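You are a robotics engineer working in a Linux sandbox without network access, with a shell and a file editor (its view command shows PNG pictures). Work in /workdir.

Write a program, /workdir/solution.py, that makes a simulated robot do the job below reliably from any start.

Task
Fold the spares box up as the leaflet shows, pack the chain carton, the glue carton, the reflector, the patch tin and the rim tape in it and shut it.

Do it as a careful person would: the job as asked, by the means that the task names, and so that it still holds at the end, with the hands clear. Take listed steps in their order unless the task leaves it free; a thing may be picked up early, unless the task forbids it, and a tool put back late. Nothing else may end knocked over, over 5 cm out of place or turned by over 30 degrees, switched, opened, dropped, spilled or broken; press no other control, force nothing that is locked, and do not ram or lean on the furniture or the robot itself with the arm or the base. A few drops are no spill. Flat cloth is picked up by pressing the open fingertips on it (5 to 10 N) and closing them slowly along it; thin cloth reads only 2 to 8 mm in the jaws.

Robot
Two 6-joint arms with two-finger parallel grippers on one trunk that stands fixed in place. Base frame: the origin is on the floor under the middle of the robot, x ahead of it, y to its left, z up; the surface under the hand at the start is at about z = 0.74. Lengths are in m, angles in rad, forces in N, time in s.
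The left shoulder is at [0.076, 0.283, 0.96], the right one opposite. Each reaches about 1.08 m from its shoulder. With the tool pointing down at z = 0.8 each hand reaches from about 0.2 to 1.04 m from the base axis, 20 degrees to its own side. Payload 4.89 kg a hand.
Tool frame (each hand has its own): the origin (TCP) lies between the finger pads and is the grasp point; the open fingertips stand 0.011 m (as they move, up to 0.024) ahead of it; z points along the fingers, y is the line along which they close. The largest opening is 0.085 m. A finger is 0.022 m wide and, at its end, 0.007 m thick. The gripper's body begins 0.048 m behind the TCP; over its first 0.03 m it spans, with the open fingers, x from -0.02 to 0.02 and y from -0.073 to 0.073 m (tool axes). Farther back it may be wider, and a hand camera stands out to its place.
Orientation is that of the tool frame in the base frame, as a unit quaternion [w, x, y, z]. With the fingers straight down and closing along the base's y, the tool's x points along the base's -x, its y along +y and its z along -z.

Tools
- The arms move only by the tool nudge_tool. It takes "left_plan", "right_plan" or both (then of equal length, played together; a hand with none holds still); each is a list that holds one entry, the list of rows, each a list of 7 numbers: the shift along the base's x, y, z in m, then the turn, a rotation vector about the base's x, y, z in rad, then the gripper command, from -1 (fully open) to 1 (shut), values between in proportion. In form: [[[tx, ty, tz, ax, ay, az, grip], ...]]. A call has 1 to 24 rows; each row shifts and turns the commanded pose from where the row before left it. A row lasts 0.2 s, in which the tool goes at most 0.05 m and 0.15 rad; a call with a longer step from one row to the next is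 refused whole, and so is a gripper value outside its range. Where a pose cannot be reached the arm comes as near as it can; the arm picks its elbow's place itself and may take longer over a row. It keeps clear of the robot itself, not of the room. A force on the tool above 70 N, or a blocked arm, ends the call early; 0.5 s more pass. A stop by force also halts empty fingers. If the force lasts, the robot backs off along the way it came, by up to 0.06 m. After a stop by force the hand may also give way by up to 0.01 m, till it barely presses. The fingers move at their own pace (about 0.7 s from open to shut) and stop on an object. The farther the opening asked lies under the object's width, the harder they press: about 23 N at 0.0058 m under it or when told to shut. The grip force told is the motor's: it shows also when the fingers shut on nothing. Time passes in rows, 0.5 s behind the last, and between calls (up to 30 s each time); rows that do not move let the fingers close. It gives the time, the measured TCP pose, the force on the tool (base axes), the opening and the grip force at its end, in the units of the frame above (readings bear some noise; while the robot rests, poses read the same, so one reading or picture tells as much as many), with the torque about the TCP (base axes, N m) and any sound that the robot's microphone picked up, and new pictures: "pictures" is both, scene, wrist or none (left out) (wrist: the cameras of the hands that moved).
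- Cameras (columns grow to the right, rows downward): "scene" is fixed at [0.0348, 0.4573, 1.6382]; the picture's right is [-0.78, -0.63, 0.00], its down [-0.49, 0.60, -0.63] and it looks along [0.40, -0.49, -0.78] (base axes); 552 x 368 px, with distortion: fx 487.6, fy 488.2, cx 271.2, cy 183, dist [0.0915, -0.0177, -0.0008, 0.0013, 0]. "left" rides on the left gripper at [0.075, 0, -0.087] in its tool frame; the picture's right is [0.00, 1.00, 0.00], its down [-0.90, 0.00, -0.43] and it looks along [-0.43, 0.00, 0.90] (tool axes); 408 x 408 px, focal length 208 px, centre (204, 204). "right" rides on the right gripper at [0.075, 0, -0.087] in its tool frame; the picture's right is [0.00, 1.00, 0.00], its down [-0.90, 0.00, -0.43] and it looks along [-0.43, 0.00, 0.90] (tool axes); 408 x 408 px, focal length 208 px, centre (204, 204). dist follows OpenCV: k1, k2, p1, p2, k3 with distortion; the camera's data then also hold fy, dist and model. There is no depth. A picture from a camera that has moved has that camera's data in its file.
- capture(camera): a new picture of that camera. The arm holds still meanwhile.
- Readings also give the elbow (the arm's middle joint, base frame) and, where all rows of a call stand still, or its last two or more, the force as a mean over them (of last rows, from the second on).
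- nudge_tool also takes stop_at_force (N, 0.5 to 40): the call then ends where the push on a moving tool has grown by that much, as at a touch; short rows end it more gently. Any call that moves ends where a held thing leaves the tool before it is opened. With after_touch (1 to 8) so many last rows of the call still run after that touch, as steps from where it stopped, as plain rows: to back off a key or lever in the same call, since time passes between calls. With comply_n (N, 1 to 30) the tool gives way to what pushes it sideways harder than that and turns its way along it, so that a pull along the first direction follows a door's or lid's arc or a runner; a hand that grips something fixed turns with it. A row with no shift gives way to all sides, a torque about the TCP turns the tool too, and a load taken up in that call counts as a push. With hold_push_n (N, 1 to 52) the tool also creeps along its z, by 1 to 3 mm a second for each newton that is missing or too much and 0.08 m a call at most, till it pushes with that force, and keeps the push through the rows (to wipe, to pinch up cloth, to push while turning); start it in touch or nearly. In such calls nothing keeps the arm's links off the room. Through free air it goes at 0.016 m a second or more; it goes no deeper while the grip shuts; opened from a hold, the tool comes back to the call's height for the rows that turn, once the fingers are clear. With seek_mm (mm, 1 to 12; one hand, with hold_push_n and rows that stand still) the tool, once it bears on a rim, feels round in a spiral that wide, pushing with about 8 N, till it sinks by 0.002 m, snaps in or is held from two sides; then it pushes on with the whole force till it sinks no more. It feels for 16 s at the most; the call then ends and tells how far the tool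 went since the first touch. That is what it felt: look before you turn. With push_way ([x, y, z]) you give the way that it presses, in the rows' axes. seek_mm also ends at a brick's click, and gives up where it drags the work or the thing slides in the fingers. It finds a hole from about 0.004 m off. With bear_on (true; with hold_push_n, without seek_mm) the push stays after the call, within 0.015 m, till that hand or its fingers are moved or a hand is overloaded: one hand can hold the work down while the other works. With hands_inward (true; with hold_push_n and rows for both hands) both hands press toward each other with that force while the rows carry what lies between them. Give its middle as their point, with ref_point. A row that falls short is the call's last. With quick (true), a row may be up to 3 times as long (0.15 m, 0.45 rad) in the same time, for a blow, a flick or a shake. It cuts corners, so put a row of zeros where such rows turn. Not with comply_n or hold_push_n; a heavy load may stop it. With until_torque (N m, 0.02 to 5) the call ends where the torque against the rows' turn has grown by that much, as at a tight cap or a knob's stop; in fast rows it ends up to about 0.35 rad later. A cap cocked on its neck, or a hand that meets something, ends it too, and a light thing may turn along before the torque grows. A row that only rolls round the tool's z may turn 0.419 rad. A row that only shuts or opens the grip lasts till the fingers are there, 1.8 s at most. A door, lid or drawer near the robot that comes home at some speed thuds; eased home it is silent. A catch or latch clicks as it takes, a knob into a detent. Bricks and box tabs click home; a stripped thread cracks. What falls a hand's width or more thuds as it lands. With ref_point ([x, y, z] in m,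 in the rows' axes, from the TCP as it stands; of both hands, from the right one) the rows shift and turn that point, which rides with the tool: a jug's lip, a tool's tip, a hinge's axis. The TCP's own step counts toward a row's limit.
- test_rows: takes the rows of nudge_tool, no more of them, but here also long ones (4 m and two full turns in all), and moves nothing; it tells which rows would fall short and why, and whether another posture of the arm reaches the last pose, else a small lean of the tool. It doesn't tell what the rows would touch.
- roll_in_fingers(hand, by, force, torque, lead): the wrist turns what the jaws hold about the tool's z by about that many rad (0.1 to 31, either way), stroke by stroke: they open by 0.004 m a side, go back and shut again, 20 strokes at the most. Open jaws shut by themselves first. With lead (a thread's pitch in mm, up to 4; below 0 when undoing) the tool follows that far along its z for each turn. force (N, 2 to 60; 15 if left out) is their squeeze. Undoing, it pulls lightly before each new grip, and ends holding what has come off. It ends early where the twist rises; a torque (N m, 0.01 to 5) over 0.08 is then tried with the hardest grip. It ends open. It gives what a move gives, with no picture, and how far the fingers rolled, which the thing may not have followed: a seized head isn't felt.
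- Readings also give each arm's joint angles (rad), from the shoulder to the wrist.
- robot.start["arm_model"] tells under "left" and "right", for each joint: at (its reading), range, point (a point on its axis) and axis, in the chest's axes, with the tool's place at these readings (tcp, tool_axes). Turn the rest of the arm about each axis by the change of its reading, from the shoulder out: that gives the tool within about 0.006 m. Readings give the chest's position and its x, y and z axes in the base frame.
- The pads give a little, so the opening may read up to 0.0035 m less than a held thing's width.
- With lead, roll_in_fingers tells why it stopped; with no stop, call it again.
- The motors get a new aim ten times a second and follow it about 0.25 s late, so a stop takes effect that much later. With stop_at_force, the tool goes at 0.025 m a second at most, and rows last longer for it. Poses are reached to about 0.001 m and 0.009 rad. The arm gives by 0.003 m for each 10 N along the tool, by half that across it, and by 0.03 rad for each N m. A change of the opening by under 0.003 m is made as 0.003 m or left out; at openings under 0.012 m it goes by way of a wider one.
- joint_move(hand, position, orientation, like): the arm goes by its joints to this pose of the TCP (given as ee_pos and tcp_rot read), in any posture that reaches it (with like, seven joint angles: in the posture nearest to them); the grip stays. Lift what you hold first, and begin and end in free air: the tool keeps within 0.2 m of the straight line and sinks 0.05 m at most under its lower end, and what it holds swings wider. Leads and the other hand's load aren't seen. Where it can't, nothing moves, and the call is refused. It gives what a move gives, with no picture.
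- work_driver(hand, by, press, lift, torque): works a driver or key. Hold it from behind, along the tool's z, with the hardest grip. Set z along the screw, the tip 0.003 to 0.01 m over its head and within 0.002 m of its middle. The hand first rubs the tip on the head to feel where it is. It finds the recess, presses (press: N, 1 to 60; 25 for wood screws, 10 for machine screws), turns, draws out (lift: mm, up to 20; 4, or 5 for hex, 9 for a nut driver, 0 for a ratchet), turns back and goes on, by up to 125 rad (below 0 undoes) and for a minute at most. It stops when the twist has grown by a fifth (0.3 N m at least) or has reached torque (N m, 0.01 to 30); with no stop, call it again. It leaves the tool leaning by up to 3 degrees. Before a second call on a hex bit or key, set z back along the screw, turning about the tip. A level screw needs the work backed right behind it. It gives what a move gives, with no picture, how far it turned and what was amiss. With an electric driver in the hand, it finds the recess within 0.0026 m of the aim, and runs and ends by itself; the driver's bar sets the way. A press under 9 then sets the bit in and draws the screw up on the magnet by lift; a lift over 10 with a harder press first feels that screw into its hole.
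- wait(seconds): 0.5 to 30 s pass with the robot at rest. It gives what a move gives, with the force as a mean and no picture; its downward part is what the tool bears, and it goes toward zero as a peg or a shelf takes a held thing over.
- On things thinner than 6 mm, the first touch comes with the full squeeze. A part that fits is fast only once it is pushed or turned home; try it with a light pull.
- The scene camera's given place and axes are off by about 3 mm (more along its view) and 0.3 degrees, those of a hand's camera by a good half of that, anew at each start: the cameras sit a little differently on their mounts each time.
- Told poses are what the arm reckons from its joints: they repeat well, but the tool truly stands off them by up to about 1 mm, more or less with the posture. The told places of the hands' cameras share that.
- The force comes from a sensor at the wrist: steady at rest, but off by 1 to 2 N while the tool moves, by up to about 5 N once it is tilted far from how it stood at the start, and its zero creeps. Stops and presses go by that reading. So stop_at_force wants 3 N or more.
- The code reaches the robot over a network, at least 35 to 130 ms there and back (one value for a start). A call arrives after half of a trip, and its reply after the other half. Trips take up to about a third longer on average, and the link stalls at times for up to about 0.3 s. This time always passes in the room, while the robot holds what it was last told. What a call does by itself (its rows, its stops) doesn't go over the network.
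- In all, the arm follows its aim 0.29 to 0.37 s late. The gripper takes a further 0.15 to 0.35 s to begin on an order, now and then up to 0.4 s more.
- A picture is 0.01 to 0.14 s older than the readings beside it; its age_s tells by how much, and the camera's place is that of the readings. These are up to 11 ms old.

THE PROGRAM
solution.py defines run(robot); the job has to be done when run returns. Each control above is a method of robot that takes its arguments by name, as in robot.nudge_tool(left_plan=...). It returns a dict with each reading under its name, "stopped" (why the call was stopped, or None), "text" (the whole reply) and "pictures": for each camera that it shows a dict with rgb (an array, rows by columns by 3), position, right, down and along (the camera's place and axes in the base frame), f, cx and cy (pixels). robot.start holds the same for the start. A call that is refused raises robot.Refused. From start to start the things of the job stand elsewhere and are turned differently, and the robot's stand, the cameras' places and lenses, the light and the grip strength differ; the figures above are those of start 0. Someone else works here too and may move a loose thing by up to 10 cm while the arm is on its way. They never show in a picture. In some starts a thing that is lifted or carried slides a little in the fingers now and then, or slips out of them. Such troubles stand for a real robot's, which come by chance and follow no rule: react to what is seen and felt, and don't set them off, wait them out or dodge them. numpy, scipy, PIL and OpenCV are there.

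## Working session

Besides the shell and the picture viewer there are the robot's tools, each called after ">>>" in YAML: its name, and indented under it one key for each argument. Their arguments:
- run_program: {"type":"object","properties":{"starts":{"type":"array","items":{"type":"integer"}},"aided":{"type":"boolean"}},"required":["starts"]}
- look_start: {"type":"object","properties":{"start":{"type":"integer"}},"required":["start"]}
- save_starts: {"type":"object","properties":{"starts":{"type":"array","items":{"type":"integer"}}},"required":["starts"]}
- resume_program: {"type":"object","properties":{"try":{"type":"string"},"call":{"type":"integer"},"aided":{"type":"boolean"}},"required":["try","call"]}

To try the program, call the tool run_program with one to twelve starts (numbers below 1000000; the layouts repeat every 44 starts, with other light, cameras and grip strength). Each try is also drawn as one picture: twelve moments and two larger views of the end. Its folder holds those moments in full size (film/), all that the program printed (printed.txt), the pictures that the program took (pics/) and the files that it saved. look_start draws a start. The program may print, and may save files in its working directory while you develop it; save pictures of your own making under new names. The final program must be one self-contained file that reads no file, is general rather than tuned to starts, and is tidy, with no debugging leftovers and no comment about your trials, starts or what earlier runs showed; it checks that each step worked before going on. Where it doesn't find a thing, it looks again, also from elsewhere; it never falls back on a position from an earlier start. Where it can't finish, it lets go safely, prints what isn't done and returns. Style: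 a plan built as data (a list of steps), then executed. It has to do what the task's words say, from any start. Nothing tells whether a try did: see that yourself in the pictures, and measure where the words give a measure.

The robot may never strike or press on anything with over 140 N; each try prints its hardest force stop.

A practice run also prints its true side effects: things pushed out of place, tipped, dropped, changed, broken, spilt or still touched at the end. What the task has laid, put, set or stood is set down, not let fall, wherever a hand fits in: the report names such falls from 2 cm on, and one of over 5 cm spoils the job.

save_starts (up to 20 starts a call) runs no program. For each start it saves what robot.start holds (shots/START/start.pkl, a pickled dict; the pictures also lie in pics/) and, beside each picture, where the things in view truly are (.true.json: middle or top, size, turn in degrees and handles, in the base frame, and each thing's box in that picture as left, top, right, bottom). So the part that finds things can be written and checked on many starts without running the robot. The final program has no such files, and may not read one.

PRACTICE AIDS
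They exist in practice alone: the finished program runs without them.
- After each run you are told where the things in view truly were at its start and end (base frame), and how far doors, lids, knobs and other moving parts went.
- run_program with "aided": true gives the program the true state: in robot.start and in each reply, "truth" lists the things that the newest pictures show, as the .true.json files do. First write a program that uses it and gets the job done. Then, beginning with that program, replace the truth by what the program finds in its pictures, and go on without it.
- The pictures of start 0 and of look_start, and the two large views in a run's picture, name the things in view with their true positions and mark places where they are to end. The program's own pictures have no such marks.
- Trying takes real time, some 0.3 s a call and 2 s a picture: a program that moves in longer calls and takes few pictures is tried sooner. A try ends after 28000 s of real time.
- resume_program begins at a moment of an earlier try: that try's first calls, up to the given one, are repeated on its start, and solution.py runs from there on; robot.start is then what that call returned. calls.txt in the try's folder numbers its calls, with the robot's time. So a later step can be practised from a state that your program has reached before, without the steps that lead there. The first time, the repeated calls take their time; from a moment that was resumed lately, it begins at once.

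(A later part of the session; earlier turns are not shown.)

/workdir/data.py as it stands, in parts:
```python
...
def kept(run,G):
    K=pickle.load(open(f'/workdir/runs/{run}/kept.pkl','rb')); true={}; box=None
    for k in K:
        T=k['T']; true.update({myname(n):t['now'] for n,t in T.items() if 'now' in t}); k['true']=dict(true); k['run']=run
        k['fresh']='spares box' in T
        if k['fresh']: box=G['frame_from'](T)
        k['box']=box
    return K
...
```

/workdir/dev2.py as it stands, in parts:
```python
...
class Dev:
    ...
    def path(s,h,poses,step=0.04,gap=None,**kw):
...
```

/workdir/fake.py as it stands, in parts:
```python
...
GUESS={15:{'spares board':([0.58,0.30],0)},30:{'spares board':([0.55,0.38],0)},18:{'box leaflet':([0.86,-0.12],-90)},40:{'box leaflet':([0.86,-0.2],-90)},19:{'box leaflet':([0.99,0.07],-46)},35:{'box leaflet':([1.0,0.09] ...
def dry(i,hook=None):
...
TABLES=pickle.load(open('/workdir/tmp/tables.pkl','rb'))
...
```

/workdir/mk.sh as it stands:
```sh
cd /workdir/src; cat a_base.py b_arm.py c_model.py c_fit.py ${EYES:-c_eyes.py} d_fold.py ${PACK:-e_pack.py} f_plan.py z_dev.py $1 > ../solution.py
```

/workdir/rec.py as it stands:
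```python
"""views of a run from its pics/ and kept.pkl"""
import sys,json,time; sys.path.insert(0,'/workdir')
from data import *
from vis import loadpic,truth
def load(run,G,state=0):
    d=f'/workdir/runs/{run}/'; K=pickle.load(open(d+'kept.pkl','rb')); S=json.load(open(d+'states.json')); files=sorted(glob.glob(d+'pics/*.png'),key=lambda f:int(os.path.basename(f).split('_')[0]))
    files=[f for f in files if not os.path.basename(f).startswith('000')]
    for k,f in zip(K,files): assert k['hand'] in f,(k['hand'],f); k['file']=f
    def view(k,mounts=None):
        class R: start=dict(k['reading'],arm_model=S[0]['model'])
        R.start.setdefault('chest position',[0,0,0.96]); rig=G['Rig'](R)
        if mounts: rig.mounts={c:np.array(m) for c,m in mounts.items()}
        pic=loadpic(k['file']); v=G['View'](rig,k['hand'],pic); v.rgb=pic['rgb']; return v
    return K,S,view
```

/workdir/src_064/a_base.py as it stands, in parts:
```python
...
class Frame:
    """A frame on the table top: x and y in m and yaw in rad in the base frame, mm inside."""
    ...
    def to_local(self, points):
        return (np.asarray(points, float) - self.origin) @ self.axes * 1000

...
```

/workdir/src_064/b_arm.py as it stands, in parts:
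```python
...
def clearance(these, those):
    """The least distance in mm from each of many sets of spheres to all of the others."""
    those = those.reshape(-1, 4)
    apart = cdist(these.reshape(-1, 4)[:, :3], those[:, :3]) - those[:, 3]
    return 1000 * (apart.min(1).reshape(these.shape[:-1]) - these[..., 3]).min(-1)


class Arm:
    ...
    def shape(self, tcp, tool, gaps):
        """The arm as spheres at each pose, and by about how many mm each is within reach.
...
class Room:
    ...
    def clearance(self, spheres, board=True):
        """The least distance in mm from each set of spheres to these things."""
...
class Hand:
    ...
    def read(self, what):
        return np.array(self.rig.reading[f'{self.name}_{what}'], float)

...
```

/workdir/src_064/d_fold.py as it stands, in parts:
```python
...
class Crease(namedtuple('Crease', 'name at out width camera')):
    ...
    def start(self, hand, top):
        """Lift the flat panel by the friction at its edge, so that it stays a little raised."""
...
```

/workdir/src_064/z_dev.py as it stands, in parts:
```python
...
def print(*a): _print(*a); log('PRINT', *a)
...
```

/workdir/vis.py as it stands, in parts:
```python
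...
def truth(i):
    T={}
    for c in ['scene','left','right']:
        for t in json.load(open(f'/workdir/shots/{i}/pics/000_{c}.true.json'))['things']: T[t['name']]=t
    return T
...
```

View /workdir/tmp/end064.png

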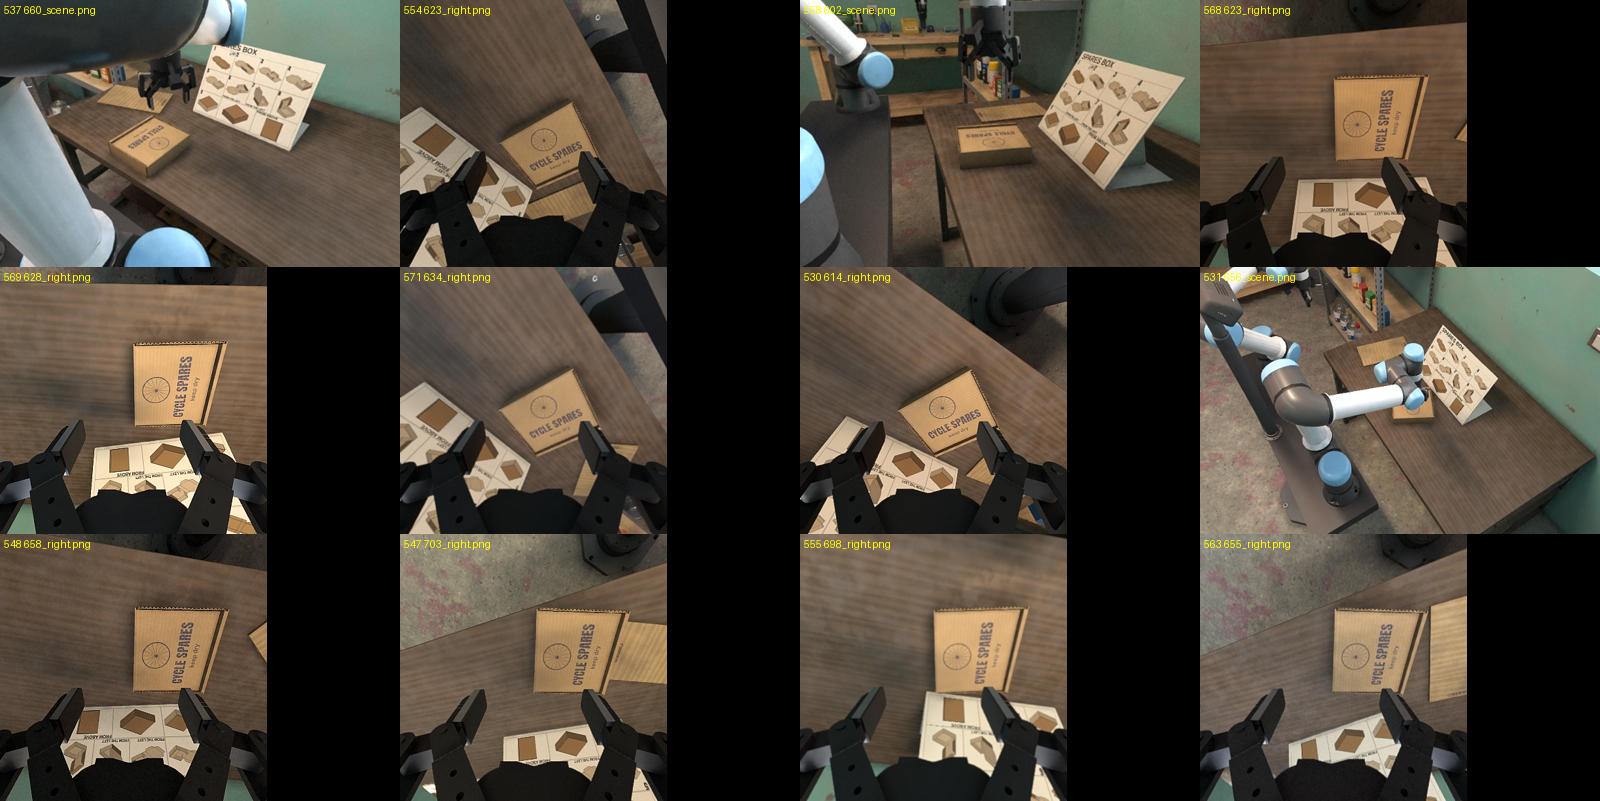

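```bash
cd /workdir; cat fk.sh fake.py; cat src/z_dev.py | cut -c1-220
```

```text
OMP_NUM_THREADS=1 python3 fake.py $@ | sed 's/fold the //g; s/the \(left\|right\) hand/\1/g; s/  */ /g' | cut -c1-220
"""kinematic dry run of solution.py over layouts, checked with the iterative model"""
import traceback, sys, os, time, numpy as np
os.chdir('/workdir/tmp'); sys.path.insert(0,'/workdir')
from vis import start, truth
import kin
from scipy.spatial.transform import Rotation as Rot
GUESS={15:{'spares board':([0.58,0.30],0)},30:{'spares board':([0.55,0.38],0)},18:{'box leaflet':([0.86,-0.12],-90)},40:{'box leaflet':([0.86,-0.2],-90)},19:{'box leaflet':([0.99,0.07],-46)},35:{'box leaflet':([1.0,0.09],-46)}}
def dry(i,hook=None):
    G={}; exec(open('/workdir/solution.py').read(),G); L=[]; G['log']=lambda *a:L.append(' '.join(map(str,a))) if 'slide' in a[0] or VERB else None
    S=start(i); T=truth(i); worst=[999,999]
    for n,(c,y) in GUESS.get(i,{}).items(): T.setdefault(n,dict(name=n,centre=c,yaw=y))
    class R:
        Refused=KeyError
        def __init__(s):
            s.start=dict(S); s.start['truth']=list(T.values()); s.r={k:v for k,v in S.items() if k!='pictures'}
            s.A={h:kin.Arm(S,h) for h in('left','right')}
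            s.q={h:s.A[h].q0.copy() for h in s.A}; s.P={h:s.A[h].fk(s.q[h]) for h in s.A}; s.g={h:85 for h in s.A}; s.n=0; s.put()
            s.start.update(s.r)
        def put(s):
            for h in s.A:
                p,M=s.P[h]; x,y,z,w=Rot.from_matrix(M).as_quat(); s.r[h+'_ee_pos']=p; s.r[h+'_tcp_rot']=[w,x,y,z]; s.r[h+'_finger_gap']=s.g[h]/1000
            s.r['text']=''; s.r['stopped']=None; return dict(s.r)
        def wait(s,**k): return s.put()
        def capture(s,**k): return s.put()
        def nudge_tool(s,left_plan=None,right_plan=None,**k):
            h,o=('left','right') if left_plan else ('right','left'); s.n+=1
            oth=s.A[o].spheres(s.q[o],s.g[o]/1000); rows=(left_plan or right_plan)[0]
            for j,row in enumerate(rows):
                p,M=s.P[h]; s.P[h]=(p+row[:3],Rot.from_rotvec(row[3:6]).as_matrix()@M); s.g[h]=(1-row[6])*42.5
                if j%3 and j<len(rows)-1: continue
                q=s.A[h].ik(*s.P[h],s.q[h])
                if q is None: raise G['Failed'](f'{h} IK q={s.q[h].round(2)}')
                s.q[h]=q; sp=s.A[h].spheres(q,s.g[h]/1000); c=1000*kin.clear(sp,oth); d=G['_RIG'][0].room.clearance(np.vstack(sp[1:]),False)
                if c<worst[0]: worst[0]=c; where[0]=G['_step'][0]+' '+h[0]+' '+'>'.join(f.name for f in traceback.extract_stack() if f.filename=='<string>' and f.name not in('play','follow','_logged','call'))
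                if d<worst[1]: worst[1]=d; where[1]=G['_step'][0]
            return s.put()
    where=['','']; Frame=G['Frame']; Fit=G['Fit']; A={k.replace('spares box ',''):v for k,v in T.items()}; box0=G['frame_from'](A)
    def locate(views,sought,*grid):
        if sought.name=='blank': return box0
        if sought.name=='table': return Frame(*TABLES[i])
        if sought.name=='board': t=T['spares board']; return Frame(*t['centre'][:2],np.radians(t['yaw']))
        t=T['box leaflet']; a=np.radians(t['yaw']); f=Frame(*t['centre'][:2],a)
        if f.to_local(box0.origin)[1]>0: f=Frame(*t['centre'][:2],a+np.pi)
        return f.shifted(0,-96.5)
    ON={'glue carton':(4,42,-4),'reflector':(-42,-22,5),'rim tape':(-30,-100,0),'chain carton':(0,112,3),'patch tin':(45,-40,10)}
    def sight(rig,view,spare,near,reach): rig.spares[spare.name]=rig.room.board.shifted(*ON[spare.name]); return True
    def touch(s,spot,guard=4,step=1):
        if guard==6: s.move(spot); return None
        z=8.6 if guard==5 else 0 if spot.tip[2]<0 else 7; s.move(G['raised'](spot,z)); return z
    def catch(c,hand,force,lift):
        hand.travel(c.outside(0)); hand.move(c.spot(c.width-5,0)); return 3,0,-20*c.out
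    class V:
        def hide(*a): pass
    H=G['Hand']; grip0=H.grip
    def grip(s,gap): grip0(s,gap); s.rig.clicks=2; return max(gap,3)
    G.update(locate=locate,sight=sight,snapshots=lambda rig,*c:[V() for _ in c],fit=lambda v,t,sh,frame,angles=None,**k:Fit(frame,angles or {},1,200),look=G['_look'],check_pinch=lambda *a:None,print=lambda *a:L.append(' '.join(a)) if 'folded, packed' not in a[0] else 0)
    H.touch=touch; H.force=lambda s:np.zeros(3); G['Crease'].catch=catch; H.grip=grip; H.bear=lambda *a:None; G['Pack'].check_held=lambda *a:None
    H.opening=lambda s:max(9,1000*float(s.read('finger_gap')))
    r=R(); t0=time.time(); roles=['']; tight=[99]; prep=G['_prepare']
    def prepare(rg,todo):
        G['_step'][0]='pre '+todo[0].title; k=len(L); step,setup=prep(rg,todo); G['_step'][0]=step.title; roles[0]+='|'*(len(L)>k)+setup.hand.name[0]; tight[0]=min(tight[0],setup.spare)
        if VERB: L.append(step.title+' '+G['brief'](setup))
        return step,setup
    G['prepare']=prepare
    if SETUP: SETUP(G)
    if hook: G['Rig'].let_go=lambda rg:hook(G,rg)
    G['_run'](r)
    if 'Stopped' in ''.join(L): L[-1]=L[-1].split('. Not done')[0]+' @'+G['_step'][0]
    return f"{i} {roles[0]} n{r.n} {time.time()-t0:.0f}s sp{tight[0]:.0f} arm {worst[0]:.0f}{'@'+where[0] if worst[0]<8 else ''} room {worst[1]:.0f}{'@'+where[1] if worst[1]<2 else ''} "+('\n' if VERB else ';').join(L).replace('  slide ','').replace('.]',']').replace('. ',' ')
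import pickle
TABLES=pickle.load(open('/workdir/tmp/tables.pkl','rb'))
VERB='-v' in sys.argv; SETUP=None
if __name__=='__main__':
    from multiprocessing import Pool
    ids=[int(a) for a in sys.argv[1:] if a!='-v'] or range(44)
    with Pool(os.cpu_count()) as p:
        for l in p.imap(dry,ids): print(l,flush=True)


# ================================================================ dev overlay
import json, pickle, traceback, time as _time
_LOG = open('log.txt', 'w'); _KEPT = []; _STATES = []; _ERR = []; _calls = [0]; _step = ['survey']; _seen = {}; _T = {}; _RIG = []
np.set_printoptions(precision=1, suppress=True, linewidth=200)
def log(*a): _LOG.write(' '.join(str(x) for x in a) + '\n'); _LOG.flush()
_print = print
def print(*a): _print(*a); log('PRINT', *a)
PIV = {'left side': (-101.4, 0), 'right side': (101.4, 0), 'back wall': (0, 91.5), 'front wall': (0, -91.5)}
def frame_from(T):
    b = T['spares box']; c = np.array(b['centre'][:2]); yaw = np.radians(b['yaw']); pv = dict(PIV)
    if all(abs(T.get(n, {'now': 9})['now']) < 3 for n in ('back wall', 'lid')): pv.update({'lid': (0, 144.7), 'lid flap': (0, 317.9), 'left lid wing': (-96.8, 231.4), 'right lid wing': (96.8, 231.4)})
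    a = np.array([(0, 0)] + [pv[n] for n in pv if n in T]) / 1000; w = np.array([c] + [T[n]['pivot'][:2] for n in pv if n in T])
    z = (((w - w.mean(0)) @ [1, 1j]) * np.conj((a - a.mean(0)) @ [1, 1j])).sum() + 0.003 * np.exp(1j * yaw); y = np.angle(z) % (2 * np.pi)
    return Frame(*(w.mean(0) - turn(y * Z)[:2, :2] @ a.mean(0)), y)
def short(n): return ''.join(w[0] for w in n.replace('left', 'far').replace('right', 'near').replace('lid wing', 'wing').replace('lid flap', 'flap').replace('far wing', 'far W').replace('near wing', 'near W').split())
def angles(T):
    out = []
    for n, t in T.items():
        if 'now' in t and abs(t['now'] - _seen.get(short(n), 0)) > 2.5: out.append(f"{short(n)}={t['now']:.0f}"); _seen[short(n)] = t['now']
    return ' '.join(out)
_call = Rig.call
def _logged(self, control, **a):
    r = _call(self, control, **a); _calls[0] += 1
    if control == 'capture':
        T = {t['name'].replace('spares box ', ''): t for t in r.get('truth', []) or []}
        _T.clear(); _T.update(T)
        _KEPT.append(dict(step=_step[0], call=_calls[0], hand=a['camera'], T=T, folds=dict(self.folds), locked=set(self.locked), est=self.box.place.tolist(), reading={k: v for k, v in self.reading.items() if k not in ('p
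    for l in r['text'].splitlines():
        if l.startswith('heard') or 'out of reach' in l: log('   !', _calls[0], l[:120])
    if r['stopped'] and ('stop_at_force' not in a or 'left the tool' in r['stopped']): log('   ! stop', _calls[0], r['stopped'][:110])
    return r
Rig.call = _logged
def _err(f, b, period=360): return np.r_[b.to_local(f.origin)[:2], (np.degrees(f.place[2] - b.place[2]) + period / 2) % period - period / 2]
_look = look
def look(rig, hand, stay=False, guesses=None):
    c = _calls[0]; n = len(_KEPT); r = _look(rig, hand, stay, guesses); T = next((k['T'] for k in _KEPT[n:][::-1] if 'spares box' in k['T']), None)
    e = _err(r.frame, frame_from(T)) if T else np.zeros(3); _ERR.append([*e, r.share]); a = angles(T) if T else ''
    odd = np.abs(e[:2]).max() > 2.5 or r.share < 0.75 or len(_KEPT) > n + 1
    if guesses:
        names = [s for s in PLAN if s.title == _step[0]][0].folds
        log('  seen', ' '.join(f'{short(k)}={r.angles[k]:.0f}' for k in names if k in r.angles and r.angles[k] > 0), '| true', a)
    elif a: log('  true', a)
    if odd: log('  ?look', hand.name[0], _calls[0], e, f'{r.share:.2f}/{r.count} pics {len(_KEPT) - n}')
    return r
_fit = fit; _last = [None]
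def fit(*a, **k): _last[0] = _fit(*a, **k); return _last[0]
_locate = locate
def locate(views, sought, *grid):
    r = _locate(views, sought, *grid); f = _last[0]
    if not r or sought.name in ('blank', 'table', 'leaflet', 'board'): log('  locate', _calls[0], sought.name, 'ok' if r else 'NO', f'{f.share:.2f}/{f.count}', (f.frame.place * [1000, 1000, 180 / np.pi]).round())
    return r
_sight = sight
def sight(rig, view, spare, near, reach):
    r = _sight(rig, view, spare, near, reach); t = _T.get(spare.name)
    if r and t:
        e = _err(rig.spares[spare.name], Frame(*t['centre'][:2], np.radians(t['yaw'])), 1e-3 if spare.is_round else 180)
        if reach < 50 or np.abs(e).max() > 4: log('  sight', _calls[0], spare.name, e, f'{_last[0].share:.2f}')
    return r
_lower = Pack.lower
def lower(self, hand, spot):
    r = _lower(self, hand, spot); log('  set', round(hand.opening(), 1), round(hand.tip()[2], 1)); return r
Pack.lower = lower
_slide = slide
def slide(rig, box, hand, grip):
    log('  slide', hand.name[0], rig.box.to_local(box.origin).round(0)[:2], round(np.degrees(box.place[2] - rig.box.place[2]))); _slide(rig, box, hand, grip)
_catch = Crease.catch
def catch(self, hand, force, lift):
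    r = _catch(self, hand, force, lift)
    if not r or force != 17: log('  catch', _calls[0], force, lift, r and np.round(r[:2], 1))
    return r
Crease.catch = catch
def brief(setup):
    p = setup.pin
    return f'{setup.hand.name[0]} sp{setup.spare:.0f}' + (f' pin{p.tip[:2].astype(int)}/{np.degrees(np.arctan2(-p.along[1], -p.along[0])):.0f}' if p else '')
def snap(rig, todo, tag):
    fr = lambda f: f and f.place.tolist()
    _STATES.append(dict(tag=tag, call=_calls[0], todo=[s.title for s in todo], box=fr(rig.box), table=fr(rig.room.table), leaflet=fr(rig.room.leaflet), board=fr(rig.room.board),
        folds={k: float(v) for k, v in rig.folds.items()}, locked=list(rig.locked), headroom=rig.headroom, model=_MODEL[0], spares={k: fr(v) for k, v in rig.spares.items()}, mounts={k: v.tolist() for k, v in rig.mounts.i
        hands=[dict(home=h.home[0][:2].tolist(), gap=h.gap, pin=h.pin and [np.asarray(v).tolist() for v in h.pin], unloaded=None if h.unloaded is None else h.unloaded.tolist()) for h in rig.hands]))
def restore(rig, S):
    _calls[0] = S['call']; rig.box, rig.room.table, rig.room.leaflet, rig.room.board = (S[k] and Frame(*S[k]) for k in ('box', 'table', 'leaflet', 'board'))
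    rig.folds, rig.headroom, rig.locked = dict(S['folds']), S['headroom'], set(S['locked']); rig.spares = {k: Frame(*v) for k, v in S['spares'].items()}; rig.mounts = {k: np.array(v) for k, v in S['mounts'].items()}
    for h, d in zip(rig.hands, S['hands']):
        h.set_home(*d.get('home', h.home[0][:2])); h.gap = d['gap']; h.unloaded = d['unloaded'] and np.array(d['unloaded']); h.pin = d['pin'] and Spot(*map(np.array, d['pin'][:3]), d['pin'][3])
_prepare = prepare
def prepare(rig, todo):
    _step[0] = todo[0].title; c0 = _calls[0]; snap(rig, todo, 'pre ' + todo[0].title)
    if todo[0].number > globals().get('LAST', 99): raise Failed('LAST')
    step, setup = _prepare(rig, todo); _step[0] = step.title; snap(rig, todo, 'do ' + step.title)
    log('>', step.title.replace('fold the ', ''), brief(setup), 'calls', c0, _calls[0]); return step, setup
_MODEL = [None]; _run = run; _Rig = Rig.__init__
def _init(self, robot): _Rig(self, robot); _RIG.append(self)
Rig.__init__ = _init
def run(robot):
    global PLAN
    if 'STATE' in globals(): robot.start.setdefault('arm_model', STATE['model'])
    _MODEL[0] = json.loads(json.dumps(robot.start['arm_model'], default=lambda a: np.asarray(a).tolist()))
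    try:
        if 'STATE' in globals():
            rig = Rig(robot); restore(rig, STATE); todo = [s for s in PLAN if s.title in STATE['todo']]
            try: carry_out(rig, resume(rig, todo) if 'resume' in globals() else todo); print('The box is done.')
            except Failed as e: rig.let_go(); print('Stopped', e)
        else: _run(robot)
    except Exception: log(traceback.format_exc()[-700:])
    rig = _RIG[0]; snap(rig, [], 'end'); E = np.array(_ERR or [[0] * 4])
    log('END t', round(rig.reading['time']), 'calls', _calls[0], 'look mean', E[:, :3].mean(0), 'sd', E[:, :3].std(0), ' '.join(f'{k}={v:.0f}' for k, v in _seen.items()))
    pickle.dump(_KEPT, open('kept.pkl', 'wb')); json.dump(_STATES, open('states.json', 'w'))
```

```bash
cd /workdir; for r in 055 057 049; do grep -H -i -B3 -A8 "slipped\|not between\|not get round\|not where" runs/${r}_*/log.txt 2>/dev/null | grep -i "slip\|again\|sight\|err" | cut -c1-200 | head -40; done; ls runs/057_start505
```

```text
runs/055_start44/log.txt:PRINT Trying again, as the glue carton is not where it was.
runs/055_start44/log.txt-  sight 351 glue carton [-0.5  2.4 -0.7] 0.67
runs/055_start44/log.txt-  sight 369 reflector [0.6 1.6 0.2] 1.00
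runs/055_start44/log.txt-  sight 388 patch tin [-0.2  0.5  0. ] 0.71
runs/055_start55/log.txt-  sight 423 patch tin [-1.4 -0.  -0. ] 0.63
runs/055_start55/log.txt:PRINT Trying again, as the patch tin is not between the fingers.
runs/055_start55/log.txt-  sight 439 patch tin [-0.9 -0.3  0. ] 0.74
runs/055_start55/log.txt-  sight 457 rim tape [ 0.6 -0.3  0. ] 0.80
runs/055_start71/log.txt-  sight 392 glue carton [-0.9  1.7 -0.8] 0.64
runs/055_start71/log.txt:PRINT Trying again, as the fingers do not get round the glue carton.
runs/055_start71/log.txt-  sight 405 glue carton [-0.7  2.6  0.1] 0.67
runs/055_start71/log.txt-  sight 423 reflector [-0.1  0.9 -0. ] 1.00
runs/055_start71/log.txt-  sight 442 patch tin [0.  0.9 0. ] 0.73
runs/055_start71/log.txt:PRINT Trying again, as the patch tin slipped out of the fingers.
runs/055_start71/log.txt-  sight 459 patch tin [ 1.7  0.6 -0. ] 0.95
runs/055_start71/log.txt-  sight 478 rim tape [0.7 0.5 0. ] 0.80
runs/055_start78/log.txt-  sight 376 chain carton [ 0.1 -0.8  0.2] 0.65
runs/055_start78/log.txt:PRINT Trying again, as the chain carton slipped out of the fingers.
runs/055_start78/log.txt-  sight 395 chain carton [-2.  -1.5 -0.7] 0.96
runs/055_start78/log.txt-  sight 414 glue carton [ 0.3 -1.2 -0.4] 0.93
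runs/055_start78/log.txt:PRINT Trying again, as the glue carton is not between the fingers.
runs/055_start78/log.txt-  sight 430 glue carton [ 0.1 -0.6  0.8] 0.92
runs/055_start78/log.txt-  sight 449 reflector [-0.9 -1.1  0.3] 1.00
runs/055_start78/log.txt-  sight 467 patch tin [ 0.8 -1.4 -0. ] 0.83
runs/057_start487/log.txt-  sight 383 chain carton [-2.2 -1.2 -0.8] 0.80
runs/057_start487/log.txt:PRINT Trying again, as the chain carton slipped out of the fingers.
runs/057_start487/log.txt-  sight 402 chain carton [-1.7  0.1 -1.9] 0.71
runs/057_start487/log.txt-  sight 427 glue carton [1.2 0.6 0.2] 0.92
runs/057_start505/log.txt-  sight 346 reflector [-0.8  0.5  0.1] 0.98
runs/057_start505/log.txt:PRINT Trying again, as the reflector is not between the fingers.
runs/057_start505/log.txt-  sight 362 reflector [ 0.   1.7 -0.4] 0.98
runs/057_start505/log.txt-  sight 381 patch tin [-1.   0.1  0. ] 0.74
runs/057_start507/log.txt-  sight 384 reflector [-0.1  0.9 -0.5] 0.99
runs/057_start507/log.txt:PRINT Trying again, as the reflector is not between the fingers.
runs/057_start507/log.txt-  sight 401 reflector [ 0.1 -0.1  0.1] 1.00
runs/057_start507/log.txt-  sight 420 patch tin [-1.8  0.3 -0. ] 0.46
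runs/057_start520/log.txt-  sight 360 reflector [-0.7  0.1  0.2] 1.00
runs/057_start520/log.txt:PRINT Trying again, as the reflector is not between the fingers.
runs/057_start520/log.txt-  sight 377 reflector [-0.6  0.7  0.3] 0.99
runs/057_start520/log.txt-  sight 396 patch tin [-0.2 -0.1  0. ] 0.74
runs/049_start53/log.txt-  sight 342 reflector [-1.6  1.2 -0.5] 1.00
runs/049_start53/log.txt:PRINT Trying again, as the reflector is not between the fingers.
runs/049_start53/log.txt-  sight 357 reflector [-2.9 -0.3  0.2] 1.00
runs/049_start53/log.txt:PRINT Trying again, as the patch tin is not where it was.
runs/049_start53/log.txt-  sight 387 patch tin [-1.2  0.6 -0. ] 0.95
runs/049_start53/log.txt-  sight 409 rim tape [-0.3  1.5 -0. ] 0.85
runs/049_start63/log.txt-  sight 428 patch tin [1.5 0.4 0. ] 0.76
runs/049_start63/log.txt:PRINT Trying again, as the fingers do not get round the patch tin.
runs/049_start63/log.txt-  sight 441 patch tin [1.1 0.8 0. ] 0.80
runs/049_start63/log.txt-  sight 460 rim tape [ 0.3  0.4 -0. ] 0.89
runs/049_start70/log.txt-  sight 303 chain carton [ 3.3  5.  -3.4] 0.84
runs/049_start70/log.txt:PRINT Trying again, as the chain carton slipped out of the fingers.
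runs/049_start70/log.txt:PRINT Trying again, as the chain carton is not where it was.
runs/049_start70/log.txt:PRINT Trying again, as the chain carton is not where it was.
runs/049_start70/log.txt:PRINT Trying again, as the chain carton is not where it was.
runs/049_start83/log.txt-  sight 336 reflector [0.2 0.  0.3] 0.99
runs/049_start83/log.txt:PRINT Trying again, as the reflector is not between the fingers.
runs/049_start83/log.txt-  sight 350 reflector [ 0.7 -0.1  0.5] 0.99
runs/049_start83/log.txt-  sight 368 patch tin [0.7 0.8 0. ] 0.73
runs/049_start83/log.txt-  sight 386 rim tape [0.3 0.9 0. ] 0.72
calls.txt
film
film.png
kept.pkl
log.txt
pics
printed.txt
solution.py
states.json
```

```bash
cd /workdir; cat > tmp/mv.py <<'P'
import pickle,glob,numpy as np,sys
names=['chain carton','glue carton','reflector','patch tin','rim tape','spares box','box leaflet','spares board']
for d in sorted(glob.glob('runs/049_*')+glob.glob('runs/055_*')+glob.glob('runs/057_*')):
    try: K=pickle.load(open(d+'/kept.pkl','rb'))
    except Exception as e: continue
    last={}; out=[]; board=None
    for k in K:
        T=k['T']; bx=np.array(k['est']); c,s=np.cos(bx[2]),np.sin(bx[2])
        if 'spares board' in T: board=T['spares board']
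        for n in names:
            if n in T:
                p=np.array(T[n]['centre']); y=T[n]['yaw']
                q=(np.array([[c,s],[-s,c]])@(p[:2]-bx[:2]))*1000
                if n in last and n!='spares box' and np.linalg.norm(p-last[n][0])>0.004 and p[2]<0.80 and not (abs(q)<100).all():
                    a=np.radians(board['yaw']); b=np.array([[np.cos(a),np.sin(a)],[-np.sin(a),np.cos(a)]])@(p[:2]-board['centre'][:2])*1000
                    out.append(f"{n.split()[0]}@{k['step'][-8:]} d{np.linalg.norm(p-last[n][0])*1000:.0f} t{(y-last[n][1]+180)%360-180:.0f} z{(p[2]-.74)*1000:.0f} brd{b.round().astype(int)} box{q.round().astype(int)}")
                if p[2]<0.80 or n in names[5:]: last[n]=(p,y)
    if out: print(d[5:], '; '.join(out))
P
python3 tmp/mv.py
```

```text
049_start53 reflector@eflector d65 t-4 z18 brd[ 8 19] box[-180 -365]
049_start63 patch@atch tin d66 t0 z18 brd[ 4 12] box[  59 -303]
049_start70 chain@n carton d118 t30 z20 brd[81 26] box[-241 -204]; glue@n carton d14 t-1 z19 brd[-9 44] box[-294 -280]
049_start83 reflector@eflector d85 t-9 z18 brd[-14  59] box[-177 -332]
055_start55 patch@atch tin d81 t4 z18 brd[ 6 33] box[-253 -497]
055_start71 glue@e carton d29 t6 z19 brd[17 69] box[ -96 -459]; patch@atch tin d70 t101 z9 brd[107 -10] box[  15 -503]
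055_start78 glue@e carton d60 t-19 z19 brd[30 97] box[ -89 -427]
057_start487 chain@n carton d93 t47 z18 brd[-90  91] box[ 175 -260]
057_start505 reflector@eflector d51 t-2 z18 brd[-2  8] box[-104 -354]
057_start507 reflector@eflector d100 t-14 z18 brd[-9 72] box[  76 -429]
057_start520 reflector@eflector d74 t2 z18 brd[ 3 36] box[  90 -342]
```

```bash
cd /workdir; python3 - <<'P'
s=open('fake.py').read()
s=s.replace("""    S=start(i); T=truth(i); worst=[999,999]
    for n,(c,y) in GUESS.get(i,{}).items(): T.setdefault(n,dict(name=n,centre=c,yaw=y))
""","""    seed=i; i%=44; S=start(i); T=truth(i); worst=[999,999]; TAB=np.array(TABLES[i],float)
    for n,(c,y) in GUESS.get(i,{}).items(): T.setdefault(n,dict(name=n,centre=c,yaw=y))
    if seed>=44:
        g=np.random.default_rng(seed); c0=np.array(T['spares box']['centre'][:2]); a=g.uniform(-7,7); d=g.uniform(-1,1,2)*[0.03,0.07]
        d[0]=max(d[0],min(0,0.36-c0[0])); M=Rot.from_euler('z',a,degrees=True).as_matrix()[:2,:2]; mv=lambda p:[*(c0+d+M@(np.array(p[:2])-c0)),0]
        for t in T.values():
            for k in ('centre','pivot'):
                if k in t: t[k]=mv(t[k])
            if 'yaw' in t: t['yaw']+=a
        TAB=np.r_[mv(TAB)[:2],TAB[2]+np.radians(a)]; T['spares board']['yaw']+=180*g.integers(2)
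""")
s=s.replace("Frame(*TABLES[i])","Frame(*TAB)").replace('return f"{i} {roles[0]}','return f"{seed}/{i} {roles[0]}')
open('fake.py','w').write(s)
P
sh mk.sh; (time sh fk.sh $(seq 44 175)) > tmp/fk_pert.txt 2>&1; grep -c . tmp/fk_pert.txt; grep -i "stopped\|again\|Trace" tmp/fk_pert.txt | cut -c1-230; tail -4 tmp/fk_pert.txt
```

```text
135
51/7 l|rrll|lllr n235 9s sp7 arm 29 room 4 l [-15 -0] 0;r [-90 -0] -8;Stopped, as no hand gets near enough to pack the chain carton @pre pack the chain carton
63/19 r|rrrl n140 9s sp3 arm 8 room 31 r [ 45 -50] 8;Stopped, as there is no room for the hands at the box @pre far back ear in
84/40 lrrrrlllrrrrrr n252 2s sp3 arm 14 room 13 Stopped, as right IK q=[0.7 1.1 0.4 1.5 1.6 0.9] @pack the rim tape
130/42 n21 5s sp99 arm 160 room 102 Stopped, as there is no room for the hands at the box @pre near side up
142/10 lrrrl n113 4s sp3 arm 14 room 10 Stopped, as there is no room for the hands at the box @pre near back ear in
157/25 llll|rlllrr n218 4s sp8 arm 26 room 18 r [ -30 -100] 0;Stopped, as right IK q=[ 0.7 0.8 0.8 1.7 1.6 -2.5] @pack the chain carton
165/33 lrrrl|lllrrrr n271 4s sp1 arm 24 room 11 r [-60 -25] 0;Stopped, as no hand gets near enough to pack the patch tin @pre pack the patch tin
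170/38 rllll|lllrrllr n272 3s sp10 arm 29 room 13 l [-15 -0] 0;Stopped, as no hand gets near enough to pack the rim tape @pre pack the rim tape

real	7m52.284s
user	15m23.871s
sys	0m4.381s
```

```bash
cd /workdir; cat > tmp/f7.py <<'P'
import sys; sys.path.insert(0,'/workdir'); sys.argv=sys.argv[:1]+sys.argv[1:]
import fake, numpy as np
np.set_printoptions(precision=2,suppress=True,linewidth=200)
def hook(G,rig):
    name=G['_step'][0]; print('  ',name,'box',rig.box.place,'board',rig.room.board.place,'table',rig.room.table.place,'leaf',rig.room.leaflet.place,'margin',rig.margin)
    for st in G['PLAN']:
        if 'pack' in st.title and st.title in name:
            fr=rig.spares[st.spare.name]; print('   spare',fr.place,'in table',rig.room.table.to_local(fr.origin),'in box',rig.box.to_local(fr.origin),'leaf',rig.room.leaflet.to_local(fr.origin))
            for h in rig.hands:
                spots=[G['upright'](0,0,z,G['heading'](a),st.spare.width+10) for a in range(0,360,30 if st.spare.is_round else 180) for z in (13,100)]
                sp,ease=h.arm.shape(*G['poses_for'](spots,fr),[s.gap for s in spots])
                f=lambda v:v.reshape(-1,2).min(1).round()
                print('   ',h.name,'ease',f(ease),'room',f(rig.room.clearance(sp[:,3:],False)-3),'other',f(G['clearance'](sp,h.other.parked)-12))
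    if 'pack' not in name: print('   box in table',rig.room.table.to_local(rig.box.origin),'in leaflet',rig.room.leaflet.to_local(rig.box.origin), 'board in box',rig.box.to_local(rig.room.board.origin))
for i in map(int,sys.argv[1:]): print(fake.dry(i,hook)[:150])
P
OMP_NUM_THREADS=1 python3 tmp/f7.py 51 63 84 130 142 157 165 170
```

```text
   pre pack the chain carton box [ 0.5 -0.1  3.3] board [0.4 0.3 0.3] table [0.1 0.4 0.1] leaf [ 0.6 -0.2 -1.3] margin 0
   spare [0.3 0.4 0.4] in table [180.8 -74.9   0. ] in box [  91.7 -496.8    0. ] leaf [-577.8 -169.3    0. ]
    left ease [-23. -23.] room [77. 76.] other [185. 185.]
    right ease [81. 89.] room [77. 76.] other [53. 49.]
51/7 l|rrll|lllr n230 8s sp7 arm 29 room 4 l [-15  -0] 0;r [-90  -0] -8;Stopped, as no hand gets near enough to pack the chain carton @pre pack the ch
   pre fold the far back ear in box [ 0.8 -0.3  3.8] board [0.6 0.1 3.6] table [0.3 0.1 0.8] leaf [ 0.9 -0.  -0.8] margin -4
   box in table [ 124.1 -589.4    0. ] in leaflet [  22.4 -288.9    0. ] board in box [ -39.6 -377.7    0. ]
63/19 r|rrrl n135 8s sp3 arm 8 room 31 r [ 45 -50] 8;Stopped, as there is no room for the hands at the box @pre fold the far back ear in
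   pack the rim tape box [ 0.6 -0.2  3.1] board [0.6 0.2 2.9] table [0.3 0.4 0.1] leaf [ 0.8 -0.2 -1.5] margin 0
   spare [0.6 0.3 2.9] in table [ 293.6 -127.1    0. ] in box [ -46.2 -491.2    0. ] leaf [-439.8 -122.1    0. ]
    left ease [228. 228. 228. 228. 169.  91.  12.  18.  96. 175. 228. 228.] room [77. 77. 77. 77. 77. 77. 77. 77. 65. 66. 77. 77.] other [230. 230. 230. 230. 230. 230. 230. 230. 230. 230. 230. 230.]
    right ease [  0.   0.   0.   0.   0.   0.   0.   0. -15.   0.   0.   0.] room [77. 77. 77. 77. 77. 77. 77. 77. 65. 66. 77. 77.] other [165. 165. 165. 165. 165. 165. 165. 165. 165. 165. 165. 165.]
84/40 lrrrrlllrrrrrr n249 2s sp3 arm 14 room 13 Stopped, as right IK q=[0.7 1.1 0.4 1.5 1.6 0.9] @pack the rim tape
   pre fold the near side up box [ 0.4 -0.2  3.3] board [0.4 0.1 5.3] table [ 0.2  0.3 -0. ] leaf [ 0.6 -0.3 -1.4] margin -4
   box in table [ 217.2 -551.3    0. ] in leaflet [-136.8 -175.7    0. ] board in box [ -92.  -335.9    0. ]
130/42  n20 7s sp99 arm 160 room 102 Stopped, as there is no room for the hands at the box @pre fold the near side up
   pre fold the near back ear in box [ 0.4 -0.2  2.8] board [0.5 0.1 4. ] table [ 0.2  0.4 -0.1] leaf [ 0.6 -0.3 -1.6] margin -4
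   box in table [ 201.6 -573.7    0. ] in leaflet [ -86.  -188.8    0. ] board in box [ -63.2 -340.7    0. ]
142/10 lrrrl n109 4s sp3 arm 14 room 10 Stopped, as there is no room for the hands at the box @pre fold the near back ear in
   pack the chain carton box [ 0.5 -0.2  2.9] board [0.6 0.2 0.3] table [ 0.3  0.4 -0.1] leaf [ 0.7 -0.2 -1.5] margin 0
   spare [0.6 0.3 0.3] in table [304.  -88.2   0. ] in box [  16.  -477.6    0. ] leaf [-530.2  -50.4    0. ]
    left ease [ 20. 210.] room [43. 72.] other [230. 230.]
    right ease [3. 3.] room [43. 72.] other [154. 154.]
157/25 llll|rlllrr n215 3s sp8 arm 26 room 18 r [ -30 -100] 0;Stopped, as right IK q=[ 0.7  0.8  0.8  1.7  1.6 -2.5] @pack the chain carton
   pre pack the patch tin box [ 0.5 -0.2  2.9] board [0.7 0.1 1.4] table [0.3 0.3 0. ] leaf [ 0.7 -0.3 -1.4] margin 0
   spare [0.7 0.2 1.6] in table [ 421.1 -195.4    0. ] in box [-108.8 -398.5    0. ] leaf [-450.5   95.3    0. ]
    left ease [207. 207. 207. 207. 207. 207. 178. 100.  21.   9.  87. 166.] room [-8. -8. -8. -8. -8. -8. -8. -8. -8. -8. -8. -8.] other [209. 209. 209. 209. 209. 209. 209. 209. 209. 209. 209. 209.]
    right ease [ 41.  41.  41.  41.  41.  41.  41.  41.  41.  41. -21.  41.] room [-1. -1. -1. -1. -1. -1. -1. -1. -1. -1. -1. -1.] other [127. 127. 127. 127. 127. 127. 127. 127. 127. 127. 127. 127.]
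165/33 lrrrl|lllrrrr n267 4s sp1 arm 24 room 11 r [-60 -25] 0;Stopped, as no hand gets near enough to pack the patch tin @pre pack the patch tin
   pre pack the rim tape box [ 0.4 -0.1  3.5] board [ 0.3  0.3 -3. ] table [0.2 0.5 0.1] leaf [ 0.6  0.  -1.3] margin 0
   spare [ 0.3  0.4 -3. ] in table [ 154.7 -103.6    0. ] in box [-117.2 -498.3    0. ] leaf [-502.5 -125.8    0. ]
    left ease [-1. -1. -1. -1. -1. -1. -1. -8. -1. -1. -1. -1.] room [77. 77. 77. 77. 77. 77. 77. 77. 77. 77. 77. 77.] other [154. 154. 154. 154. 154. 154. 154. 154. 154. 154. 154. 154.]
    right ease [-8. -8. -8. -8. -8. -8. -8. -8. -8. -8. -8. -8.] room [77. 77. 77. 77. 77. 77. 77. 77. 77. 77. 77. 77.] other [13. 13. 13. 13. 13. 13. 13. 13. 13. 13. 13. 13.]
170/38 rllll|lllrrllr n270 3s sp10 arm 29 room 13 l [-15  -0] 0;Stopped, as no hand gets near enough to pack the rim tape @pre pack the rim tape
```

```bash
cd /workdir; cat tmp/pv.py tmp/off.py; for s in 488 496 524 527 490 525 510 500; do echo "== $s"; grep -A7 "DROP" runs/063_start$s/log.txt | tail -9 | cut -c1-170; done
```

```text
"""python3 tmp/pv.py run call[,call..] ... : sheet of the program's pictures at these calls"""
import sys; sys.path.insert(0,'/workdir')
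from rec import *
G=program(); tiles=[]; a=sys.argv[1:]; sc=float(os.environ.get('S',1))
for run,calls in zip(a[::2],a[1::2]):
    K,S,view=load(run,G)
    for c in map(int,calls.split(',')):
        k=min(K,key=lambda k:abs(k['call']-c)); im=loadpic(k['file'])['rgb'].copy(); im=cv2.resize(im,None,fx=sc,fy=sc,interpolation=cv2.INTER_AREA)
        cv2.putText(im,f"{run[-2:]}:{k['call']}{k['hand'][0]}",(3,14),0,0.5,(0,255,0),1); tiles.append(im)
sheet(tiles,int(os.environ.get('N',4)))
"""offline rig at a kept picture of a run"""
import sys; sys.path.insert(0,'/workdir')
from rec import *
from scipy.spatial.transform import Rotation
def rig_at(G,run,call):
    K,S,view=load(run,G); k=[k for k in K if k['call']<=call][-1]; st=[s for s in S if s['call']<=call][-1]
    class R:
        start=dict(k['reading'],arm_model=S[0]['model']); Refused=KeyError
    rig=G['Rig'](R); G['restore'](rig,st); rig.box=G['Frame'](*k['est']); rig.folds=dict(k['folds'])
    for h in rig.hands: h.gap=min(85,round(h.opening()))
    return rig,k,st
def kinematic(G,rig,report):
    def follow(s,tcps,tools,step=40,guard=None):
        report(s,np.array(tcps),np.array(tools)); x,y,z,w=Rotation.from_matrix(tools[-1]).as_quat(); rig.reading=dict(rig.reading); rig.reading[s.name+'_ee_pos']=tcps[-1]; rig.reading[s.name+'_tcp_rot']=[w,x,y,z]; s.aim=s.pose()
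    G['Hand'].follow=follow
== 488
  sight 391 reflector [-1.  -0.   0.6] 0.98
  DROP reflector f=0.91 tip [-51. -61.  79.] (array([-51., -57.,  34.]), 90, 'board', array([286., -62.]))
  locate 407 reflector NO 0.56/48 [ 542. -174.  260.]
  locate 410 reflector NO 0.75/48 [ 537. -168.   97.]
  locate 414 reflector NO 0.62/31 [ 541. -200.  278.]
  locate 417 reflector NO 0.40/48 [ 543. -181.  254.]
  locate 420 reflector NO 0.56/48 [ 543. -174.  260.]
PRINT Trying again, as the reflector slipped out of the fingers.
  seen  | true 
== 496
  DROP chain carton f=0.22 tip [-162. -330.   81.] (array([-163., -332.,   39.]), 126, 'board', array([ 14., -16.]))
  sight 367 chain carton [4.2 5.9 0.6] 0.75
PRINT Trying again, as the chain carton slipped out of the fingers.
  seen  | true l=9 f=9
> pack the chain carton r sp77 calls 371 371
  sight 374 chain carton [4.9 3.6 0.4] 0.73
  sight 380 chain carton [-5.5 15.1 -6.8] 1.00
PRINT Trying again, as the fingers do not get round the chain carton.
== 524
  DROP chain carton f=0.79 tip [  48. -106.   80.] (array([  54., -115.,   45.]), 115, 'board', array([  26., -283.]))
  locate 328 chain carton NO 0.35/76 [ 522. -122.  176.]
  locate 331 chain carton NO 0.48/77 [ 543. -116.  177.]
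  sight 335 chain carton [13.4  0.7 -3.3] 0.63
PRINT Trying again, as the chain carton slipped out of the fingers.
  seen  | true l=10 f=9
PRINT Stopped, as no hand gets near enough to pack the chain carton. Not done: pack the chain carton; pack the glue carton; pack the reflector; pack the patch tin; pack t
END t 825 calls 343 look mean [-0.1 -0.5 -0.1] sd [0.5 1.  0.2] ns=89 nbe=91 nfe=92 fs=89 ffe=91 fbe=92 fw=90 wt=87 iw=93 bw=11 l=10 f=9
== 527
--
  DROP patch tin f=0.60 tip [ 31. -64.  80.] (array([ 30., -61.,  49.]), 131, 'board', array([ 144., -198.]))
  sight 441 patch tin [-0.6 15.4 -0. ] 0.74
PRINT Trying again, as the patch tin slipped out of the fingers.
  seen  | true 
> pack the patch tin r sp77 calls 445 445
  locate 448 patch tin NO 0.33/28 [446.  48. 201.]
  sight 454 patch tin [ 0.2 13.5  0. ] 0.65
PRINT Trying again, as the fingers do not get round the patch tin.
== 490
--
  DROP reflector f=0.23 tip [ -42. -414.   81.] (array([ -22., -344.,    9.]), 168, 'board', array([ -12., -225.]))
  locate 450 reflector NO 0.09/49 [212.  10. 150.]
  locate 453 reflector NO 0.00/49 [378. 186. 177.]
  locate 457 reflector NO 0.50/49 [697.  -8. 189.]
  locate 460 reflector NO 0.67/17 [697. -16. 189.]
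  locate 463 reflector NO 0.12/49 [195.  59. 115.]
  locate 466 reflector NO 0.91/10 [603. -34. 193.]
  locate 470 reflector NO 0.51/49 [697.  -8. 189.]
== 525
--
  DROP reflector f=0.78 tip [ -49. -116.   79.] (array([-133., -153.,    9.]), 7, 'board', array([257., -38.]))
  locate 429 reflector NO 0.21/27 [ 461. -278.  180.]
  locate 432 reflector NO 0.12/16 [ 460. -275.  185.]
  sight 436 reflector [-181.1  -20.6    2.1] 0.80
PRINT Trying again, as the reflector slipped out of the fingers.
  seen  | true 
PRINT Stopped, as no hand gets near enough to pack the reflector. Not done: pack the reflector; pack the patch tin; pack the rim tape; fold the far wing up; fold the near
END t 959 calls 443 look mean [-0.5 -1.   0.1] sd [0.6 0.6 0.2] ns=89 nfe=91 nbe=91 fs=87 ffe=92 fbe=92 fw=90 wt=86 iw=94 bw=11 l=10 f=9
== 510
  DROP chain carton f=0.51 tip [ -66. -140.   80.] (array([ -66., -139.,   11.]), 10, 'board', array([-131.,   14.]))
PRINT Trying again, as the chain carton slipped out of the fingers.
  seen  | true l=9 f=10
PRINT Stopped, as no hand gets near enough to pack the chain carton. Not done: pack the chain carton; pack the glue carton; pack the reflector; pack the patch tin; pack t
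END t 839 calls 347 look mean [-0.4  0.1 -0. ] sd [0.4 0.6 0.2] ns=90 nfe=92 nbe=91 fs=87 ffe=92 fbe=92 fw=90 wt=88 iw=91 bw=11 l=9 f=10
== 500
  sight 447 patch tin [ 1.1 -1.1  0. ] 0.76
  DROP patch tin f=0.80 tip [ 19. -22.  80.] (array([ 19., -21.,  34.]), 105, 'board', array([321., -69.]))
  locate 463 patch tin NO 0.76/10 [ 474. -135.  182.]
  sight 466 patch tin [ 8.1 -5.5 -0. ] 0.89
PRINT Trying again, as the patch tin slipped out of the fingers.
  seen  | true 
> pack the patch tin r sp77 calls 470 470
  sight 473 patch tin [10.5 -1.2 -0. ] 0.92
  locate 479 patch tin NO 0.81/11 [ 473. -135.  181.]
```

```bash
cd /workdir; cat rec.py; python3 - <<'P'
import pickle,glob
for s in (488,490,525,524,527,496,500,510):
    K=pickle.load(open(f'runs/063_start{s}/kept.pkl','rb')); F=sorted(glob.glob(f'runs/063_start{s}/pics/*.png'))
    print(s,len(K),len(F),[(k['call'],k['hand'][0]) for k in K[-6:]],[f.split('/')[-1] for f in F[-6:]])
P
```

```text
"""views of a run from its pics/ and kept.pkl"""
import sys,json,time; sys.path.insert(0,'/workdir')
from data import *
from vis import loadpic,truth
def load(run,G,state=0):
    d=f'/workdir/runs/{run}/'; K=pickle.load(open(d+'kept.pkl','rb')); S=json.load(open(d+'states.json')); files=sorted(glob.glob(d+'pics/*.png'),key=lambda f:int(os.path.basename(f).split('_')[0]))
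    files=[f for f in files if not os.path.basename(f).startswith('000')]
    for k,f in zip(K,files): assert k['hand'] in f,(k['hand'],f); k['file']=f
    def view(k,mounts=None):
        class R: start=dict(k['reading'],arm_model=S[0]['model'])
        R.start.setdefault('chest position',[0,0,0.96]); rig=G['Rig'](R)
        if mounts: rig.mounts={c:np.array(m) for c,m in mounts.items()}
        pic=loadpic(k['file']); v=G['View'](rig,k['hand'],pic); v.rgb=pic['rgb']; return v
    return K,S,view
488 52 55 [(410, 'r'), (414, 'r'), (417, 'r'), (420, 'r'), (423, 'r'), (427, 'r')] ['460_right.png', '464_right.png', '467_right.png', '470_right.png', '473_right.png', '477_right.png']
490 59 62 [(457, 'r'), (460, 'r'), (463, 'r'), (466, 'r'), (470, 'r'), (473, 'r')] ['508_right.png', '511_right.png', '514_right.png', '517_right.png', '521_right.png', '525_right.png']
525 56 59 [(424, 'r'), (425, 's'), (429, 'r'), (432, 'r'), (436, 'r'), (441, 'r')] ['474_right.png', '475_scene.png', '479_right.png', '482_right.png', '486_right.png', '491_right.png']
524 38 41 [(320, 'r'), (321, 's'), (328, 'r'), (331, 'r'), (335, 'r'), (341, 'r')] ['368_right.png', '369_scene.png', '376_right.png', '379_right.png', '383_right.png', '389_right.png']
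527 66 69 [(477, 'r'), (488, 'r'), (491, 'r'), (495, 'r'), (498, 'r'), (510, 'r')] ['530_right.png', '541_right.png', '544_right.png', '549_right.png', '552_right.png', '564_right.png']
496 43 46 [(362, 's'), (367, 'l'), (371, 'r'), (374, 'r'), (380, 'r'), (385, 'r')] ['409_scene.png', '414_left.png', '418_right.png', '421_right.png', '427_right.png', '433_right.png']
500 68 71 [(482, 'r'), (486, 'r'), (489, 'r'), (499, 'r'), (509, 'r'), (517, 'r')] ['532_right.png', '536_right.png', '540_right.png', '550_right.png', '560_right.png', '568_right.png']
510 38 41 [(320, 'r'), (325, 'l'), (336, 'l'), (337, 's'), (341, 'l'), (345, 'r')] ['367_right.png', '372_left.png', '384_left.png', '385_scene.png', '389_left.png', '393_right.png']
```

```bash
cd /workdir; S=0.9 N=4 python3 tmp/pv.py 063_start488 407,410 063_start490 450,457,466 063_start525 429,436 063_start524 335 063_start527 448 063_start496 374 063_start500 473 063_start510 341; grep -n "def sheet" -A8 data.py
```

```text
16:def sheet(tiles,n,f='/workdir/tmp/a.png'):
17-    h=max(t.shape[0] for t in tiles); w=max(t.shape[1] for t in tiles)
18-    tiles=[np.pad(t,((0,h-t.shape[0]),(0,w-t.shape[1]),(0,0))) for t in tiles]; tiles+=[0*tiles[0]]*(-len(tiles)%n)
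19-    cv2.imwrite(f,np.vstack([np.hstack(tiles[k:k+n]) for k in range(0,len(tiles),n)])[...,::-1])
20-_M={}
21-def view_of(G,k,mounts=None):
22-    import json
23-    if k['run'] not in _M: _M[k['run']]=json.load(open(f"/workdir/runs/{k['run']}/states.json"))[0]['model']
24-    class R: start=dict(k['reading'],arm_model=_M[k['run']])
```

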